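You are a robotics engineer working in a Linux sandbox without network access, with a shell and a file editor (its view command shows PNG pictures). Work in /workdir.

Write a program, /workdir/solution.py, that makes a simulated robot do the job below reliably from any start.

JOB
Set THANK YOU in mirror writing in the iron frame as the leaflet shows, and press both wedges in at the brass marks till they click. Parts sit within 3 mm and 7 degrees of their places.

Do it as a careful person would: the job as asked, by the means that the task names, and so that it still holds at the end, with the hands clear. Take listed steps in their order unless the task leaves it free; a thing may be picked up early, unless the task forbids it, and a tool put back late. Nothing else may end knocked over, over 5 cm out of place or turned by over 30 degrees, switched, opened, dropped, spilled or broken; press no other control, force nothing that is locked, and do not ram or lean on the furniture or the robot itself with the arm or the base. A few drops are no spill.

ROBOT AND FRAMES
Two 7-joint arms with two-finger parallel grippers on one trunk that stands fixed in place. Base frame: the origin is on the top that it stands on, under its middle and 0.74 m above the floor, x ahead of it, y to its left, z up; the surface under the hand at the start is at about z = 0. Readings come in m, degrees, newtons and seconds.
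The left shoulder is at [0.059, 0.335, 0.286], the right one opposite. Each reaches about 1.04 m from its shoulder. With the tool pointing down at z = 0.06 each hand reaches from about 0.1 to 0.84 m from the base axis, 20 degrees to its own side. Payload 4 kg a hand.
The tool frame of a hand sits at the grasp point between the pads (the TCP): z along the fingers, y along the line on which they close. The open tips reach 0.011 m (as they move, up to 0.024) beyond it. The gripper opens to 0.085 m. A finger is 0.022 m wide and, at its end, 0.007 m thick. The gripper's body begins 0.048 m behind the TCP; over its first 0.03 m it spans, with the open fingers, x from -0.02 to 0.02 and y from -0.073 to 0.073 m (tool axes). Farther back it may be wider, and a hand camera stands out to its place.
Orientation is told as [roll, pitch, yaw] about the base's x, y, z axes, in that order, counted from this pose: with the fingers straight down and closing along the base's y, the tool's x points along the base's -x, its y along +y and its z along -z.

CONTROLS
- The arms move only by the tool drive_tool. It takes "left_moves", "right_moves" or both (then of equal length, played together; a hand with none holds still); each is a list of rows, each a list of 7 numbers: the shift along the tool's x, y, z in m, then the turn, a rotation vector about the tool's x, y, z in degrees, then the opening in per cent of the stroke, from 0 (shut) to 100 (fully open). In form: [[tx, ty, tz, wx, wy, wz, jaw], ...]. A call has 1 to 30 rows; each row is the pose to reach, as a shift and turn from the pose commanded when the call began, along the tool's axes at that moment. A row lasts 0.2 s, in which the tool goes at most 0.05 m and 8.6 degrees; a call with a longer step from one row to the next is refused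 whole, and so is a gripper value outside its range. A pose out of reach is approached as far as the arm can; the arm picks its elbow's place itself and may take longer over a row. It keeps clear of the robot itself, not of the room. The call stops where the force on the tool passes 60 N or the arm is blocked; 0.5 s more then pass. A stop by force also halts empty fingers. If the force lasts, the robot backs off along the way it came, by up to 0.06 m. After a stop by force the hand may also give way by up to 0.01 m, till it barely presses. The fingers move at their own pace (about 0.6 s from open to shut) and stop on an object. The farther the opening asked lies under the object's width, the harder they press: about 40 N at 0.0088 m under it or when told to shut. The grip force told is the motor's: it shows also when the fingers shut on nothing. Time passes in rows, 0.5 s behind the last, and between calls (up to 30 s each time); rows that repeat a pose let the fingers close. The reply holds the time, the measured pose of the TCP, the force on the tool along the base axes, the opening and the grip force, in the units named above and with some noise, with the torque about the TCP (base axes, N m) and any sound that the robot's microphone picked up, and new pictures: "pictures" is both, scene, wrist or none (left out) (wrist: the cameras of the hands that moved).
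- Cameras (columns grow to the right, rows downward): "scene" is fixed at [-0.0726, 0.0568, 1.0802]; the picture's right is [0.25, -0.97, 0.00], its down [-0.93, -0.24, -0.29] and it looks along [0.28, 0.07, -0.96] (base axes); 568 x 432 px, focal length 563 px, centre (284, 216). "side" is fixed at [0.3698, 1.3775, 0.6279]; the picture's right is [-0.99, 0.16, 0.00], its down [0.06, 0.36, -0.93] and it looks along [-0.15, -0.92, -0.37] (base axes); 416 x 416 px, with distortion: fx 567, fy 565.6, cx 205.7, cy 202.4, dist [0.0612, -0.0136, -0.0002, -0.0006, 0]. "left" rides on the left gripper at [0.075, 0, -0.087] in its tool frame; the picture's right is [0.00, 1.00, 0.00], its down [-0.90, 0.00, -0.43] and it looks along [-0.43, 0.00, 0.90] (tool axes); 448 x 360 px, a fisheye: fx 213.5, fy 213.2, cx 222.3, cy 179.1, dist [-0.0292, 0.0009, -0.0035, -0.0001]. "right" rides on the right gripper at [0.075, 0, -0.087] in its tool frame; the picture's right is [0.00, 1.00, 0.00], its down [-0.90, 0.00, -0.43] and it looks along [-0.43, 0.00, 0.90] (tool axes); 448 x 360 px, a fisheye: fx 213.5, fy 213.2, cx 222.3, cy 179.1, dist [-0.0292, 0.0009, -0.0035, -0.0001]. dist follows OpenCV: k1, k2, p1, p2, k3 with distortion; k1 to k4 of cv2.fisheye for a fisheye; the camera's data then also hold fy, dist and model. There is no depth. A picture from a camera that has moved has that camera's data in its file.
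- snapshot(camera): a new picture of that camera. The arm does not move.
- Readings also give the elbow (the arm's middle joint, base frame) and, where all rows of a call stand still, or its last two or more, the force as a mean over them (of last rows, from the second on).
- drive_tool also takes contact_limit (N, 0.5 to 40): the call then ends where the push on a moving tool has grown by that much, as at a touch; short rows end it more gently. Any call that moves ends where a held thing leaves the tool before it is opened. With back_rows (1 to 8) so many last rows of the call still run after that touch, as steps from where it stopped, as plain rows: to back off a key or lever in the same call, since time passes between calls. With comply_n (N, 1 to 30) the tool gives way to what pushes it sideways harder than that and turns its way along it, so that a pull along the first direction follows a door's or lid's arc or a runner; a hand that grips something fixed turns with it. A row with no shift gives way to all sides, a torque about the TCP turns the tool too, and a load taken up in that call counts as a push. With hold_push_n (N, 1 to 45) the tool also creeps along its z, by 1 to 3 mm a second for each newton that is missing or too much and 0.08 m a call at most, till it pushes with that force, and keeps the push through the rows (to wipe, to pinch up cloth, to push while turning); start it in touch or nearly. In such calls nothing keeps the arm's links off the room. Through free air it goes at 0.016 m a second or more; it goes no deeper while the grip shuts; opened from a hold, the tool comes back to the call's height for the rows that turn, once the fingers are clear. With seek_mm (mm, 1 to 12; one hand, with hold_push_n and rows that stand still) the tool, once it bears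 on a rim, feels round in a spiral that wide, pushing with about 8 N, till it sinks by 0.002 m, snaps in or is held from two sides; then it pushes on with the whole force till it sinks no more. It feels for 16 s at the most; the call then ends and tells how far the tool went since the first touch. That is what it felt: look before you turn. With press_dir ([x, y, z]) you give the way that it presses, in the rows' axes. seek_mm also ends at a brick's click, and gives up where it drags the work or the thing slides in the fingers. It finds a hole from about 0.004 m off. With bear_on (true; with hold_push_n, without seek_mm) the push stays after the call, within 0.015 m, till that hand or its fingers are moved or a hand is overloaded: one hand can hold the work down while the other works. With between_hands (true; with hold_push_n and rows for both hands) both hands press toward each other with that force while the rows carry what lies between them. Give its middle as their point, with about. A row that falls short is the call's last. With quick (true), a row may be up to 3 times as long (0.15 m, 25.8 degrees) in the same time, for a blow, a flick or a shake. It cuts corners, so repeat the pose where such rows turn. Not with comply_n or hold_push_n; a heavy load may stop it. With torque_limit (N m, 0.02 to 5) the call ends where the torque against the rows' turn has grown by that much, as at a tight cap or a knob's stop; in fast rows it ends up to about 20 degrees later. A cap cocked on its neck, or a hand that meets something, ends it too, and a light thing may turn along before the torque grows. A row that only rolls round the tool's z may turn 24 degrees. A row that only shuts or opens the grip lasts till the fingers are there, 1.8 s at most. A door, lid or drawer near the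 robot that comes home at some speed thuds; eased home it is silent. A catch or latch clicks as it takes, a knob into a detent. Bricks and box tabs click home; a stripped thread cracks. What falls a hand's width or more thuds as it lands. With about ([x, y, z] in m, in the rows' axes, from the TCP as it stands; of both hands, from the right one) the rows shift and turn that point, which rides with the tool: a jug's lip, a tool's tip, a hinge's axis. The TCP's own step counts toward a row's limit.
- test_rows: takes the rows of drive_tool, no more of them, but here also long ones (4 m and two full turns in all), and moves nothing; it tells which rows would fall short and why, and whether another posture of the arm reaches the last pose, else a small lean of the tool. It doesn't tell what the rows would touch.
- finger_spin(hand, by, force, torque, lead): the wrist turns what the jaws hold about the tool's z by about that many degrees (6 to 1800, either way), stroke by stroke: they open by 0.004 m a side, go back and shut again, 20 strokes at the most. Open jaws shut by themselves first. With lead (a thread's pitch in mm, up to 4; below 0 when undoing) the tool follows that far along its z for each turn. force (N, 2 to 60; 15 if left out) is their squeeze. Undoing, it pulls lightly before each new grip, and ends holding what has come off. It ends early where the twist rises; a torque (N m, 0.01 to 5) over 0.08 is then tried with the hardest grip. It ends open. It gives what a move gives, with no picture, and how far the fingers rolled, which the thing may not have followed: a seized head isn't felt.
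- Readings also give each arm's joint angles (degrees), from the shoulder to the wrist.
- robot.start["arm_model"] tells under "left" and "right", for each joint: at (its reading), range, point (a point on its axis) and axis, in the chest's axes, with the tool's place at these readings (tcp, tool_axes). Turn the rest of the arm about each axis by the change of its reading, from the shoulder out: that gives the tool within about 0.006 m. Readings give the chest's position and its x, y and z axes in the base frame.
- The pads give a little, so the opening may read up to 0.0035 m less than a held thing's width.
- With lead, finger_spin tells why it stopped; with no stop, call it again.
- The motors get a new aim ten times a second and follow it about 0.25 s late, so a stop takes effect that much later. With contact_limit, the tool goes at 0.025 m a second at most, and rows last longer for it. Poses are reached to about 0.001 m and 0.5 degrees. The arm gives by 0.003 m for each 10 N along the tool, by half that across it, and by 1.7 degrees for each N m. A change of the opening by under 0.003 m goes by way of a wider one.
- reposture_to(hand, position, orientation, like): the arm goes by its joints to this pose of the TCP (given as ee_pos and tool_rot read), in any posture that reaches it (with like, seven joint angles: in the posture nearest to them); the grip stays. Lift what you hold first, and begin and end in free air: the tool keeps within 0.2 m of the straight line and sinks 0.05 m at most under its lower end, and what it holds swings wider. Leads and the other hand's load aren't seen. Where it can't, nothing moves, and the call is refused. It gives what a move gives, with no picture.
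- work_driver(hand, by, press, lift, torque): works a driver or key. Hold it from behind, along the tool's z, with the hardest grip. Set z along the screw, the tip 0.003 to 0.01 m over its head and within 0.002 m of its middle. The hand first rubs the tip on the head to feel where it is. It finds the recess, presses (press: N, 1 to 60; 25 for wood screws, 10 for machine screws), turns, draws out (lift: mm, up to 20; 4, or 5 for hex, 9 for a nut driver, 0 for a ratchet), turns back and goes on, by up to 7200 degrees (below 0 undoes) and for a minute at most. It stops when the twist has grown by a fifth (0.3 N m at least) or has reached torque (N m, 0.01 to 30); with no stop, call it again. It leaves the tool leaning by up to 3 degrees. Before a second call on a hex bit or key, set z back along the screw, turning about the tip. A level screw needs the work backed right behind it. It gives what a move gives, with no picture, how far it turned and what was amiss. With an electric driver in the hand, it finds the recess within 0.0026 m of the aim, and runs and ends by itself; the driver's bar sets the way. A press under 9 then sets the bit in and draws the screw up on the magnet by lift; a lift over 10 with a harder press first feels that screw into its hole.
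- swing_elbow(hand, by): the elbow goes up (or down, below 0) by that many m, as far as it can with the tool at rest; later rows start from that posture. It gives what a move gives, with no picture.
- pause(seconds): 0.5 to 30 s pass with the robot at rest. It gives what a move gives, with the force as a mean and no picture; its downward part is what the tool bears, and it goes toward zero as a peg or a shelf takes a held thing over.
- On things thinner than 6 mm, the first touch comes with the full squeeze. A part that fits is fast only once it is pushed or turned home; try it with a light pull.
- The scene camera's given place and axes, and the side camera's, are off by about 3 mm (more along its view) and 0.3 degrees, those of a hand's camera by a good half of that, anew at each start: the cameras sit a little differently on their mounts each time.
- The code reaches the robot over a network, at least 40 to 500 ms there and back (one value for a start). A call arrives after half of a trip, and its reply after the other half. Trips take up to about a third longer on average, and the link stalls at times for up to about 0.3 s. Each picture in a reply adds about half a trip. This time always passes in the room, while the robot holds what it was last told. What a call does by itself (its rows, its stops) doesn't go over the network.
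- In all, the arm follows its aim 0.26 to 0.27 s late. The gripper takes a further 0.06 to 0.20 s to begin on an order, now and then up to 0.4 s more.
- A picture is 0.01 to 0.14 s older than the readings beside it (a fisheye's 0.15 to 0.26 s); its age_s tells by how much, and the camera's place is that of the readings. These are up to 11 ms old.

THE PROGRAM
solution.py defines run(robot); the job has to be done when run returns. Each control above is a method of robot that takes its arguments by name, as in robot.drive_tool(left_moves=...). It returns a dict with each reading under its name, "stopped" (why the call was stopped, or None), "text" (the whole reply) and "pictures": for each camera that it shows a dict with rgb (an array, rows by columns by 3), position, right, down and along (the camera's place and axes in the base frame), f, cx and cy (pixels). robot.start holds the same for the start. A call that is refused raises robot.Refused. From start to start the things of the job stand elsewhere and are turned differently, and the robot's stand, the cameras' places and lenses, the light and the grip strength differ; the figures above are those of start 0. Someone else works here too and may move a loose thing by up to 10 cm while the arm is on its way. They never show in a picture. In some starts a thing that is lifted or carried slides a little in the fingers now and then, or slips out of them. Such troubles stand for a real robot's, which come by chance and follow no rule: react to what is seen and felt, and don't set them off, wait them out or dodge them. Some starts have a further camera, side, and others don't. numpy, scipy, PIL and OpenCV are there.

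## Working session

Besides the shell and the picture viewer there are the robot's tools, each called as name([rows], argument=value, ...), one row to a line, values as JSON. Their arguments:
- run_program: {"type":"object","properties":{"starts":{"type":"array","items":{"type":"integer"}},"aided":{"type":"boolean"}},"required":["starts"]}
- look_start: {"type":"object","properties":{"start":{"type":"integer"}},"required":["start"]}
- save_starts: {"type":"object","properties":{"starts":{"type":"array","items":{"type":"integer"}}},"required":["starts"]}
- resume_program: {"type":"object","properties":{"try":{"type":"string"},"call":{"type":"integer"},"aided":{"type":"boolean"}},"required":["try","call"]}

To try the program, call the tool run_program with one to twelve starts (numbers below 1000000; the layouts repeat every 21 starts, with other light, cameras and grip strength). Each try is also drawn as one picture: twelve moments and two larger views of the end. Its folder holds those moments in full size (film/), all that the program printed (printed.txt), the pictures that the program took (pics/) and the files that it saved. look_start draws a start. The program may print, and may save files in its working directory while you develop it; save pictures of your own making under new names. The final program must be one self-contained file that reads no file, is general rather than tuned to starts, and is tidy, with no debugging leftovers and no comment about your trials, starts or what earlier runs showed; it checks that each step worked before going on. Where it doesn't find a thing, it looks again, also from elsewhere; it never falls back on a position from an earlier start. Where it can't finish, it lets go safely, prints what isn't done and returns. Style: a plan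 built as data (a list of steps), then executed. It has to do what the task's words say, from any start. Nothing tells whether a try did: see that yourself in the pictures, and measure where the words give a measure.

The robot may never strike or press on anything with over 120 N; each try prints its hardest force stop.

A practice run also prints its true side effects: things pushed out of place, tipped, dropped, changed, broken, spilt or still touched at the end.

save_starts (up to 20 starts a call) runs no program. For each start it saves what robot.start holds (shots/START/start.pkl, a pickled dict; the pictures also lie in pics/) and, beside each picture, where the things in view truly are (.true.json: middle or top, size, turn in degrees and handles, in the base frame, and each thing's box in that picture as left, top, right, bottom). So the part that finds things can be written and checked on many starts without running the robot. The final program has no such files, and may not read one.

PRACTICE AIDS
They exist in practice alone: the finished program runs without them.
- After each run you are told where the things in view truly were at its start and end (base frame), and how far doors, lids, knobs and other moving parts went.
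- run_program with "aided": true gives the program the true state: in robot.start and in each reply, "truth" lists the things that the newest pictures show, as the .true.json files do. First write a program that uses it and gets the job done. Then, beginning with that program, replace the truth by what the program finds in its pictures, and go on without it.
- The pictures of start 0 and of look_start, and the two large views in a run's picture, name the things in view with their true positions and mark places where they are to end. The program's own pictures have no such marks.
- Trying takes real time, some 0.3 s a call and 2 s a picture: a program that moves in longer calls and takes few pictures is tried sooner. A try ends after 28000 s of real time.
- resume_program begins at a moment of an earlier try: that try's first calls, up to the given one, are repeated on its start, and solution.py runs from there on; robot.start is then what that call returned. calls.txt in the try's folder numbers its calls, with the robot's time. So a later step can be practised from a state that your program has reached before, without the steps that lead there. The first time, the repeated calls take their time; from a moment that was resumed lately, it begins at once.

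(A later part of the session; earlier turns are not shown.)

```bash
cd /workdir && wc -l src/*.py && cat src/i_job.py
```

```text
   85 src/a_geometry.py
  107 src/b_shapes.py
  224 src/c_pictures.py
  229 src/d_room.py
  212 src/e_arms.py
  286 src/f_parts.py
  132 src/g_grips.py
  367 src/h_shop.py
  248 src/i_job.py
 1890 total


# ---------------------------------------------------------------- the job

ROWS = (("K", "N", "A", "H", "T"), ("heart", "U", "O", "Y", "heart"))  # from the left, seen from the brass marks
ATTEMPTS = 8


@dataclass(frozen=True)
class Step:
    """One part to be set, with the middle of its place in the frame's axes."""
    action: str
    name: str
    x: float
    y: float
    depth: float  # how far down from its top the fingers may hold it

    def __str__(self):
        return f"{self.action.replace('_', ' ')} ({self.name} at {self.x / MM:.0f}, {self.y / MM:.0f} mm)"


def build_plan():
    """The leaflet's steps in their order: a row, a bar, a row, a bar, the wedges."""
    plan, far = [], INNER[1]
    for row, block_depth, bar_depth in zip(ROWS, (10 * MM, 7.5 * MM), (8 * MM, 4.5 * MM)):
        left = -INNER[0]
        for name in row:
            half = SHAPES[name].half
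            action = "close_row" if left + 3 * half[0] > INNER[0] else "set_block"
            plan.append(Step(action, name, left + half[0], far - half[1], block_depth))
            left += 2 * half[0]
        far -= 2 * SHAPES[row[0]].half[1]
        plan.append(Step("set_bar", "bar", 0.0, far - SHAPES["bar"].half[1], bar_depth))
        far -= 2 * SHAPES["bar"].half[1]
    return plan + [Step("set_wedge", "wedge", x, (far - INNER[1]) / 2, 9 * MM) for x in MARKS]


class Job:
    def __init__(self, robot):
        self.shop = Shop(robot)
        self.done = {}

    def place_of(self, step):
        return self.shop.room.frame @ pose((step.x, step.y, FLOOR + SHAPES[step.name].half[2]))

    def along(self, x=0.0, y=0.0, z=0.0):
        """A shift in mm along the frame's axes."""
        return self.shop.room.frame[:3, :3] @ (x, y, z) * MM

    def held(self):
        """Where the held part is, in mm along the frame's axes."""
        arm = self.shop.arm
        return self.shop.room.local((arm.pose @ arm.grip)[:3, 3]) / MM

    # ---- fetching

    def choose(self, name):
        """The loose part to work on next in order to get one of this name upright."""
        shop = self.shop
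        for attempt in range(3):
            loose = [part for part in shop.parts if part not in self.done.values() and kind_of(part.name) == kind_of(name)]
            known = [part for part in loose if part.plain or part.studied and part.tilt < 45]
            wanted = [part for part in known if part.name == name] or [part for part in loose if part not in known]
            if wanted:
                return min(wanted, key=lambda part: (part.name != name, part.studied and not part.upright,
                                                     np.linalg.norm(part.place - shop.room.frame[:3, 3])))
            shop.parts = list(self.done.values())
            shop.survey(shift=(0, 0.03, -0.03)[attempt])
        return None

    def fetch(self, step):
        """Takes the part for a step, after turning it upright if need be; returns the pose it is to end in."""
        shop = self.shop
        for _ in range(16):
            part = self.choose(step.name)
            if part is None:
                raise LookupError(f"no {step.name} is to be found")
            if not (part.plain or part.studied):
                shop.inspect(part)
                continue
            hold = None
            for same in symmetries(step.name) if part.upright and part.name == step.name else []:
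                if (part.pose[:3, :3] @ same)[2, 2] > 0 and hold is None:
                    tools = pose(rotation=same) @ setting_grips(step.name, step.depth)
                    hold = shop.setting_hold(part, tools, [self.place_of(step) @ pose(rotation=same.T)])
            if hold:
                shop.take(part, hold)
                return hold.goal
            hold = shop.turning_hold(part)
            if hold is None:
                raise Trouble(f"there is no way to grip the {kind_of(part.name)}")
            shop.take(part, hold)
            shop.put_down(hold.goal)
        raise Trouble(f"the {step.name} does not come upright")

    # ---- setting

    def lower(self, goal, what):
        """Brings the held part straight down to a pose, where it must meet nothing."""
        arm = self.shop.arm
        tool = goal @ inverse(arm.grip)
        arm.move(shifted(tool, (38 * MM + arm.load.shape.half[2] + 4 * MM - goal[2, 3]) * Z))
        if arm.feel(tool, 3, step=3 * MM) and arm.pose[2, 3] > tool[2, 3] + 2 * MM:
            raise Trouble(f"the {what} met something on its way down")

    def slide(self, force, x=0.0, y=0.0, z=0.0):
        """Moves the hand by up to so many mm along the frame's axes; tells whether it met this force."""
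        arm = self.shop.arm
        return arm.feel(shifted(arm.pose, self.along(x, y, z)), force, step=MM)

    def set_block(self, step, goal):
        self.shop.bring(goal, 40 * MM)
        self.lower(shifted(goal, self.along(4, -2.5, 2)), "block")
        self.slide(2, y=5)
        self.slide(3, x=-8, y=-0.3)
        self.slide(3, z=-6)
        return self.shop.let_go(2 * MM)

    def close_row(self, step, goal):
        """The last block pushes the row together from over the rim and goes down along its neighbour."""
        self.shop.bring(goal, 40 * MM)
        self.lower(shifted(goal, self.along(4, -1.5, 14.5)), "block")
        for lean in (0.6, 1.2, 0.0, 1.8):
            self.slide(4, x=-8)
            arm = self.shop.arm
            arm.move(shifted(arm.pose, self.along(x=-lean)))
            self.slide(10, z=-20)
            if self.held()[2] < goal[2, 3] / MM + 2:
                self.slide(3, y=3)
                return self.shop.let_go(2 * MM)
            arm.move(shifted(arm.pose, self.along(x=1.5, z=goal[2, 3] / MM + 14.5 - self.held()[2])))
        raise Trouble("the last block does not go into the row")

    def set_bar(self, step, goal):
        """The bar goes in left end first, clear of the row, and is then pushed up to it."""
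        shop, arm, half = self.shop, self.shop.arm, SHAPES["bar"].half
        cramped = step.y < -20 * MM
        y, rise = (-INNER[1] + half[1] + 3 * MM, 7 * MM) if cramped else (step.y - 18 * MM, 4 * MM)
        level = shifted(goal, self.along((half[0] - INNER[0]) / MM, (y - step.y) / MM, rise / MM))
        pivot = shop.room.frame @ pose((-INNER[0], y, RIM))
        dip = pivot @ pose(rotation=turn(Y, -6)) @ inverse(pivot)
        shop.bring(level, 40 * MM)
        self.lower(shifted(dip @ level, self.along(x=4)), "bar")
        for lean in (0.3, 1.0, -0.4):
            if cramped:
                self.slide(1.5, y=-6)
                arm.move(shifted(arm.pose, self.along(y=1.5)))
            self.slide(2, x=-8)
            dipped = arm.pose
            flat = shifted(inverse(dip) @ dipped, self.along(x=-lean))
            if not arm.feel(flat, 3, step=0.6 * MM) or apart(arm.pose, flat)[1] < 1:
                break
            arm.move(shifted(dipped, self.along(x=2, y=1)))
        else:
            raise Trouble("the bar does not go between the frame's sides")
        if not cramped:
            self.slide(3, z=-8)
        y = self.held()[1] * MM
        part = shop.let_go(2 * MM, 20 * MM)
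        self.push_bar(step, y)
        return part

    def push_bar(self, step, y):
        """Pushes a bar from this place up to its row with the shut fingers, just over the rim."""
        arm, half = self.shop.arm, SHAPES["bar"].half
        tool = pose(self.shop.room.at(0, y - half[1] - 9.5 * MM, RIM + tip(0)), arm.pose[:3, :3])
        tool = resting(CUBE, tool, tool[2, 3] - CUBE.half[2])
        arm.asked = 0
        arm.move(shifted(tool, 20 * MM * Z))
        arm.move(shifted(tool, 6 * MM * Z))
        arm.feel(shifted(tool, -2 * MM * Z), 2, step=MM)
        travel = (step.y - y) / MM + 3.5
        if not self.slide(8, y=travel - 3, z=0.3):
            self.slide(8, y=6)
        arm.move(shifted(arm.pose, self.along(y=-2, z=2)))
        arm.move(lifted(arm.pose, 50 * MM))

    def set_wedge(self, step, goal):
        shop, arm = self.shop, self.shop.arm
        shop.bring(goal, 40 * MM)
        self.lower(shifted(goal, self.along(z=12)), "wedge")
        self.slide(6, z=-14)
        part = shop.let_go(3 * MM, 20 * MM)
        arm.set_fingers(0)
        top = pose(goal[:3, 3] + (SHAPES["wedge"].half[2] + tip(0)) * Z, arm.pose[:3, :3])
        arm.move(pose((*top[:2, 3], arm.pose[2, 3]), top[:3, :3]))
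        arm.feel(top, 3, step=3 * MM)
        for force in (15, 25, 40):
            self.slide(force, z=-15)
        arm.move(lifted(arm.pose, 50 * MM))
        return part

    # ---- checking

    def check(self, step, part):
        """Looks whether a part that was just set is in its place."""
        shop, goal = self.shop, self.place_of(step)
        shop.arm.set_fingers(STROKE)
        seen = shop.finder.refit(Part(step.name, goal), shop.look(), shop.others(part))
        if seen and seen.misfit < 0.35 and apart(seen.pose, goal)[0] < 2.5 * MM and apart(seen.pose, goal)[1] < 5:
            self.done[step] = shop.replace_part(part, seen)
            return
        shop.replace_part(part, None)
        shop.search(goal[:3, 3])
        raise Trouble(f"the {step.name} is not in its place")

    def recover(self):
        """After a trouble: puts down what the hand still holds, or looks for what it has lost."""
        shop, arm = self.shop, self.shop.arm
        part, tool = arm.load, arm.pose
        if part and arm.width < 4 * MM:
            arm.load = None
        arm.move(lifted(tool, max(0.1 - tool[2, 3], 5 * MM)))
        if arm.load:
            part = replace(part, pose=arm.pose @ arm.grip)
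            rest = max(REST_TURNS, key=lambda rest: rest[2] @ part.pose[2, :3])
            goal = shop.resting_goal(part, Hold(arm, inverse(arm.grip), arm.width, 0), rest, shop.free_spots(part))
            if goal is not None:
                shop.put_down(goal)
        elif part:
            shop.search(tool[:3, 3], reach=0.18)

    def carry_out(self, step):
        for self.shop.setbacks in range(ATTEMPTS):
            try:
                goal = self.fetch(step)
                self.check(step, getattr(self, step.action)(step, goal))
                return True
            except Trouble as trouble:
                print(f"{step}: {trouble}")
                self.recover()
        return False

    def work(self, plan):
        for step in plan:
            if step not in self.done and not self.carry_out(step):
                break
        self.shop.park(self.shop.arm)
        for step in plan:
            if step not in self.done:
                print(f"not done: {step}")


def run(robot):
    job = Job(robot)
    job.shop.find_frame()
    job.shop.survey()
    job.work(build_plan())
```

```bash
cd /workdir && cat src/h_shop.py
```

```text
# ---------------------------------------------------------------- handling the parts

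TABLE = ((-0.46, 0.46), (-0.32, 0.3))


class Shop:
    """The two arms, and what is known of the room and the parts."""

    def __init__(self, robot):
        self.robot, self.readings = robot, dict(robot.start)
        self.arms = [Arm(robot, self.readings, hand) for hand in HANDS]
        self.arm, self.parked = self.arms[0], []
        self.outlines = {arm: arm.outline() for arm in self.arms}  # where each arm waits while the other works
        self.room = self.finder = None
        self.parts, self.surveyed = [], False
        self.random, self.setbacks = np.random.default_rng(0), 0

    # ---- moving about

    def others(self, part):
        return [other for other in self.parts if other is not part]

    def things(self, arm, but=None):
        """All that stands on table and board for this arm to keep clear of."""
        idle, = (other for other in self.arms if other is not arm)
        unknown = [] if self.surveyed else [slab(self.room.frame, (-600, 600), (-400, 400), (0, 40))]
        return self.room.fittings() + [part.box for part in self.others(but)] + unknown + self.outlines[idle]

    def obstacles(self, arm):
        return self.room.ground() + self.things(arm)

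    def park(self, arm):
        """Raises an arm out of the way, turned as far from the work as the walls allow."""
        spots = poses_for(arm.hand, np.array([(swing, -8, 68, 0, 100, 0) for swing in range(-80, 81, 10)]))
        x, y, _ = self.room.local(spots[:, :3, 3]).T
        free = (clearance(spots, hand_boxes(STROKE), self.room.upright()) >= FAR) & (y > -0.37) & (np.abs(x) < 0.5)
        self.arm = arm
        arm.travel(spots[np.argmax(np.hypot(x, y) * free)], self.obstacles(arm))
        self.parked.append(arm)
        self.outlines[arm] = arm.outline()

    def go(self, arm, goal):
        for other in self.arms:
            if other is not arm and other not in self.parked:
                self.park(other)
        self.arm, self.parked = arm, [other for other in self.parked if other is not arm]
        arm.travel(goal, self.obstacles(arm))

    def effort(self, arm, tools):
        """A rough cost, in degrees of joint travel, of bringing an arm to each tool pose."""
        travel = np.abs(joints_for(arm.hand, tools) - joints_for(arm.hand, arm.pose)).max(1)
        return travel + 5 * strain(arm.hand, tools) + 150 * (arm is not self.arm) + self.chance(len(travel))

    def chance(self, count):
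        """Random costs that grow with each setback, so that a new attempt differs from the last."""
        return self.random.uniform(0, 120 * min(self.setbacks, 4), count)

    # ---- looking

    def look(self):
        view = self.arm.look()
        self.room.hide_leaflet(view)
        return view

    def widest(self, arm, tool, least):
        """How far the fingers can open at a pose, to be out of the camera's way."""
        return next((opening for opening in (STROKE, 60 * MM)
                     if clearance(tool, hand_boxes(opening), self.obstacles(arm))[0] > 6 * MM), least)

    def aim(self, point, distance, pitches, liking=lambda arm, tools, ways: 0, arms=None):
        """Brings a camera to a free spot at this distance from a point; tells whether there was one."""
        choices = []
        for arm in arms or self.arms:
            turns = np.array([hand_turn(yaw, pitch) for yaw in range(0, 360, 15) for pitch in pitches])
            ways = turns @ turn(Y, -14) @ -Z
            tools = np.array([pose(point + distance * way - rotation @ arm.lens, rotation)
                              for way, rotation in zip(ways, turns)])
            free = reachable(arm.hand, tools) & (clearance(tools, hand_boxes(STROKE), self.obstacles(arm)) > 12 * MM)
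            sights = [pose(point + share * distance * way) for way in ways for share in (0.25, 0.5, 0.75)]
            clear = clearance(sights, [(np.eye(4), np.full(3, 8 * MM))], self.room.upright()).reshape(-1, 3).min(1) > 0
            costs = self.effort(arm, tools) + liking(arm, tools, ways)
            choices += [(cost, arm, tool) for cost, tool in zip(costs[free & clear], tools[free & clear])]
        if choices:
            _, arm, tool = min(choices, key=lambda choice: choice[0])
            arm.asked = STROKE
            self.go(arm, tool)
        return bool(choices)

    def find_frame(self):
        """Finds the iron frame, draws both arms back and seats both hand cameras by the frame's rim."""
        guesses = frame_guesses(View(self.readings["pictures"]["scene"]))
        for _ in range(3):
            if guesses and guesses[0][0] > 0.05:
                break
            for arm in self.arms:
                arm.move(shifted(arm.pose, 0.05 * (Z - X)))
                self.outlines[arm] = arm.outline()
            pictures = (self.robot.snapshot(camera=camera)["pictures"][camera] for camera in ("scene", *HANDS))
            guesses = sorted(guesses + [guess for picture in pictures for guess in frame_guesses(View(picture))],
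                             key=lambda guess: -guess[0])
        if not guesses:
            raise Trouble("the iron frame is not to be seen")
        self.room = Room(guesses[0][1])
        self.finder = Finder(self.room)
        self.park(min(self.arms, key=lambda arm: np.linalg.norm(arm.pose[:3, 3] - SHOULDERS[arm.hand])))

    def calibrate(self, arm):
        """Looks at the frame from four sides; returns the frame's pose and the views."""
        views = []
        for spin, pitch in sorted(zip((-135, -45, 45, 135), (15, 0, 15, 0)),
                                  reverse=bool(joints_for(arm.hand, arm.pose)[0, 5] > 0)):
            if self.aim(self.room.at(0, 0, RIM), 0.17, [pitch],
                        lambda _, tools, ways: 10 * np.abs(joints_for(arm.hand, tools)[:, 5] - spin), [arm]):
                views.append(arm.look())
        starts = [self.room.frame @ pose((x * MM, y * MM, 0)) for x in (-8, 0, 8) for y in (-8, 0, 8)]
        frame, mount, share = max((fit_rim(views, start) for start in starts), key=lambda fit: fit[2])
        if share < 0.3:
            raise Trouble(f"the {arm.hand} camera does not show the frame's rim")
        for view in views:
            view.frame = view.given @ mount
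        arm.mount = arm.mount @ mount
        return frame, views

    def sweep(self, points, arms=None):
        """Views from above of points on the table."""
        points, views = list(points), []
        while points:
            nearest = min(range(len(points)), key=lambda k: np.linalg.norm(points[k] - self.arm.pose[:3, 3]))
            if self.aim(points.pop(nearest), 0.25, (5, 15, 25), arms=arms):
                views.append(self.arm.look())
        return views

    def share_of(self, arm, points):
        """The points that lie better for this arm than for the other."""
        def awkward(one, point):
            return abs(np.linalg.norm(point[:2] - SHOULDERS[one.hand][:2]) - 0.38)
        return [point for point in points if min(self.arms, key=lambda one: awkward(one, point)) is arm]

    def survey(self, shift=0.0):
        """Looks over the whole table and adds the parts that are not known yet."""
        points = [self.room.at(x + shift, y + shift, 0) for x in (-0.27, -0.09, 0.09, 0.27) for y in (-0.16, 0.09)]
        views, frames = [], []
        for arm in sorted(self.arms, key=lambda arm: arm in self.parked):
            if not self.surveyed:
                frame, close = self.calibrate(arm)
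                frames.append(frame)
                self.room.frame, views = blend(frames[0], frame, 0.5), views + close
            views += self.sweep(self.share_of(arm, points), [arm])
        self.room.locate_leaflet(views)
        for view in views:
            self.room.hide_leaflet(view)
        self.parts += self.finder.discover(views, self.parts, TABLE)
        self.surveyed = True

    def search(self, place, reach=0.13):
        """Looks for parts that are not known round a place; tells whether there are any."""
        views = self.sweep([place * (1, 1, 0)])
        for view in views:
            self.room.hide_leaflet(view)
        area = [np.clip((middle - reach, middle + reach), *limits) for middle, limits in zip(self.room.local(place), TABLE)]
        found = self.finder.discover(views, self.parts, area) if views else []
        self.parts += found
        return bool(found)

    def replace_part(self, part, new):
        self.parts = self.others(part) + ([new] if new else [])
        return new

    def inspect(self, part):
        """Looks at a part from several sides until it is clear what it is and how it lies."""
        views, reading = [], None

        def variety(arm, tools, ways):
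            known = [unit(view.eye - part.place) for view in views]
            facing = 250 * ways @ reading.pose[:3, 2] if reading and kind_of(part.name) == "block" else 0
            return 500 * np.max([ways @ way for way in known], axis=0) - facing if known else 0

        while len(views) < 5 and self.aim(part.place, 0.165, (-25, -10, 15, 45, 60) if views else (-10, 15, 40), variety):
            views.append(self.look())
            if len(views) >= 2:
                reading = self.finder.read(kind_of(part.name), part.place, heading(part.pose[:, 0]), views,
                                           self.others(part), thorough=True)
                if reading and (reading.misfit > 0.6 or reading.misfit < 0.3 and reading.lead > 0.35):
                    break
        if reading is None or reading.misfit > 0.45:
            self.replace_part(part, None)
            self.search(part.place)
            raise Trouble(f"the {kind_of(part.name)} is not as it was seen")
        return self.replace_part(part, replace(reading, studied=True))

    # ---- taking and putting

    def setting_hold(self, part, tools, goals):
        """A hold from among these that takes a part straight to its goal, or None."""
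        choices, width = [], 2 * part.shape.half[1]
        for arm, goal, gap in itertools.product(self.arms, goals, (6 * MM, 3 * MM)):
            room = leeway(arm.hand, part.pose @ tools, width, gap, hover_height(part.pose, part.shape),
                          self.room, self.things(arm))
            costs = (self.effort(arm, part.pose @ tools) + self.effort(arm, goal @ tools) / 2
                     + 100 * np.maximum(5 - room / MM, 0))
            good = (room > 1.5 * MM) & reachable(arm.hand, goal @ tools) & reachable(arm.hand, lifted(goal @ tools, 0.06))
            choices += [(costs[k], Hold(arm, tools[k], width, gap, goal)) for k in np.flatnonzero(good)]
        return min(choices, key=lambda choice: choice[0], default=(0, None))[1]

    def free_spots(self, part):
        """Open places on the board or the table, the handiest first."""
        points = plane(self.room.frame, np.arange(-0.36, 0.37, 0.015), np.arange(-0.26, 0.09, 0.015)).reshape(-1, 3)
        spots = np.array([pose(point + self.room.level(point) * Z, self.room.frame[:3, :3]) for point in points])
        x, y, _ = np.abs(self.room.local(points) - (*np.mean(BOARD, axis=1) * MM, 0)).T
        edge = np.abs(np.maximum(x - np.ptp(BOARD[0]) / 2 * MM, y - np.ptp(BOARD[1]) / 2 * MM))
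        things = self.room.fittings() + [other.box for other in self.others(part)]
        room = clearance(spots, [slab(np.eye(4), (-30, 30), (-30, 30), (0, 60))], things)
        costs = np.linalg.norm(points - part.place, axis=1) + np.linalg.norm(points - self.room.frame[:3, 3], axis=1) - 8 * room
        costs[(room < 2 * MM) | (edge < 28 * MM)] = np.inf
        chosen = []
        while len(chosen) < 20 and costs.min() < np.inf:
            chosen.append(spots[costs.argmin()])
            costs[np.linalg.norm(points - points[costs.argmin()], axis=1) < 40 * MM] = np.inf
        return chosen

    def resting_goal(self, part, hold, rest, spots):
        """A pose on an open spot in which this hold can leave a part resting so, fit to be taken on from; or None."""
        arm, onward, choices = hold.arm, next_grips(part.name, rest), []
        things = self.things(arm, but=part)
        for rank, spot in enumerate(spots):
            goals = np.array([spot @ standing(part.shape, turn(Z, yaw) @ rest) for yaw in range(0, 360, 15)])
            height = hover_height(goals[0], part.shape)

            def cost(width, tools):
                room = leeway(arm.hand, tools, width, 6 * MM, height, self.room, things)
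                return np.where(room > 3.9 * MM, 3 * strain(arm.hand, tools), np.inf)

            tools = goals @ hold.tool
            costs = cost(hold.width, tools)
            costs[clearance(goals, [(np.eye(4), part.shape.half)], things) < 20 * MM] = np.inf
            costs[[any(self.room.level(corner) != spot[2, 3] for corner in box_corners(goal, part.shape.half + 6 * MM))
                   for goal in goals]] = np.inf
            if onward and costs.min() < np.inf:
                costs += np.min([np.max([cost(width, goals @ tool) for tool in group], axis=0) for width, group in onward], axis=0)
            costs += np.abs(joints_for(arm.hand, tools) - joints_for(arm.hand, part.pose @ hold.tool)).max(1)
            costs += 10 * rank + self.chance(len(costs))
            choices += [(costs.min(), goals[costs.argmin()])] * int(costs.min() < np.inf)
            if len(choices) == 3:
                break
        return min(choices, key=lambda choice: choice[0], default=(0, None))[1]

    def turning_holds(self, part, skew):
        """The holds that can lift a part and leave it on one of its faces: score, hold and that way of resting."""
        height, choices = hover_height(part.pose, part.shape), []
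        for (width, tools, firmness), arm, gap in itertools.product(all_grips(part), self.arms, (6 * MM, 3 * MM)):
            gap += np.median(part.shape.half) * np.sin(np.radians(abs(skew)))
            coming = skewed(part.pose @ tools, width, skew)
            room = leeway(arm.hand, coming, width, gap, height, self.room, self.things(arm))
            if room.max() <= 0:
                continue
            worth = firmness + 0.2 * np.minimum(room / MM, 5) - self.effort(arm, coming) / 800 - slant(coming)
            for rest in REST_TURNS:
                good = room > 0
                good[good] = workable(part.shape, rest, tools[good], width)
                scores = worth - slant(pose(rotation=rest) @ tools) - 1.3 * flips_left(part.name, rest) - abs(skew) / 40
                choices += [(scores[k], Hold(arm, tools[k], width, gap, skew=skew), rest)
                            for k in best_by_turn(tools, scores, good)]
        return choices

    def turning_hold(self, part):
        """A hold that brings a part to an open spot, as near to upright as it can; or None."""
        spots = self.free_spots(part)
        for skews in ([0], [-15, 15, -30, 30]):
            choices = [choice for skew in skews for choice in self.turning_holds(part, skew)]
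            for _, hold, rest in sorted(choices, key=lambda choice: -choice[0])[:30]:
                hold.goal = self.resting_goal(part, hold, rest, spots)
                if hold.goal is not None:
                    return hold
        return None

    def approach(self, part, hold):
        """Hovers over a part and looks once more; returns the part as it is now seen."""
        hover = lifted(hold.coming_to(part), hover_height(part.pose, part.shape))
        hold.arm.asked = self.widest(hold.arm, hover, hold.width + 2 * hold.gap)
        self.go(hold.arm, hover)
        view = self.look()
        seen = self.finder.refit(part, view, self.others(part))
        if seen is None:
            return part
        if seen.misfit > 0.35 or apart(seen.pose, part.pose)[0] > 4 * MM or apart(seen.pose, part.pose)[1] > 8:
            self.replace_part(part, None)
            self.search(part.place)
            raise Trouble(f"the {kind_of(part.name)} has moved")
        if not part.studied:
            seen = self.finder.read(kind_of(part.name), seen.place, heading(seen.pose[:, 0]), seen.views, self.others(part))
            if seen and (differ(part, seen) or not seen.plain):
                self.replace_part(part, seen)
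                raise Trouble(f"the {kind_of(part.name)} looks different from near by")
            seen = seen and self.finder.refit(part, view, self.others(part))
        return self.replace_part(part, seen or part)

    def take(self, part, hold):
        """Grips a part and lifts it."""
        part, arm = self.approach(part, hold), hold.arm
        tool, height = hold.coming_to(part), hover_height(part.pose, part.shape)
        arm.asked = hold.width + 2 * hold.gap
        arm.move(lifted(tool, height - 25 * MM))
        blocked = arm.feel(lifted(tool, 5 * MM), 4, step=5 * MM) or arm.feel(tool, 4, step=2.5 * MM)
        if blocked and apart(arm.pose, tool)[0] > 2 * MM:
            arm.move(lifted(tool, height))
            part.studied = part.lead = 0
            raise Trouble(f"the fingers met something over the {kind_of(part.name)}")
        arm.set_fingers(0)
        if not -4 * MM < arm.width - hold.width < (1.5 + abs(hold.skew) / 3) * MM:
            missed = arm.width
            arm.set_fingers(max(missed, hold.width) + 2 * hold.gap)
            arm.move(lifted(tool, height))
            part.studied = part.lead = 0
            raise Trouble(f"the fingers shut to {missed / MM:.0f} mm on the {kind_of(part.name)}")
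        self.replace_part(part, None)
        arm.load, arm.grip = part, inverse(hold.tool)
        arm.grip[[0, 2], 3] = carry(inverse(arm.pose), part.place)[[0, 2]]
        arm.move(lifted(arm.pose, height))

    def check_grip(self):
        """Looks at the held part and corrects how it is thought to sit in the fingers."""
        arm, view = self.arm, self.look()
        tool, shape = arm.pose, arm.load.shape
        patches = self.finder.patches([view], shape, tool @ arm.grip, self.parts, margin=12 * MM)
        if arm.width < 4 * MM:
            raise Trouble(f"the {kind_of(arm.load.name)} has slipped out")
        if not patches:
            return
        scale = np.degrees(MM / shape.radius)

        def placed(values):
            return tool @ pose(arm.grip[:3, 3] + (values[0] * MM, 0, values[1] * MM), turn(Y, values[2] * scale) @ arm.grip[:3, :3])

        seen = descend(patches, shape, placed, 3, COARSE + SHARP, prior=0.05)
        if misfit(patches, shape, seen) < 0.7 * misfit(patches, shape, tool @ arm.grip):
            arm.grip = inverse(tool) @ seen

    def bring(self, goal, height):
        """Carries the held part to a height over a pose."""
        self.go(self.arm, shifted(goal @ inverse(self.arm.grip), height * Z))
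        self.check_grip()

    def let_go(self, gap, height=55 * MM):
        """Opens the fingers and draws them up; returns the part where it was left."""
        arm = self.arm
        part = Part(arm.load.name, arm.pose @ arm.grip)
        arm.set_fingers(2 * np.abs(arm.grip[1, :3]) @ part.shape.half + 2 * gap)
        arm.load = None
        self.parts.append(part)
        arm.move(lifted(arm.pose, 12 * MM), step=8 * MM)
        arm.move(lifted(arm.pose, height - 12 * MM))
        return part

    def put_down(self, goal):
        """Stands the held part on an open spot and looks how it came to rest."""
        arm, height = self.arm, hover_height(goal, self.arm.load.shape)
        self.bring(goal, 45 * MM)
        tool = goal @ inverse(arm.grip)
        arm.move(shifted(tool, 30 * MM * Z))
        if not arm.feel(shifted(tool, 4 * MM * Z), 3, step=5 * MM):
            arm.feel(shifted(tool, -5 * MM * Z), 2, step=MM)
        part = self.let_go(6 * MM, height)
        arm.set_fingers(self.widest(arm, arm.pose, arm.asked))
        seen = self.finder.read(kind_of(part.name), part.place, heading(part.pose[:, 0]), [self.look()], self.others(part))
        self.replace_part(part, seen if seen and seen.plain else part)
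```

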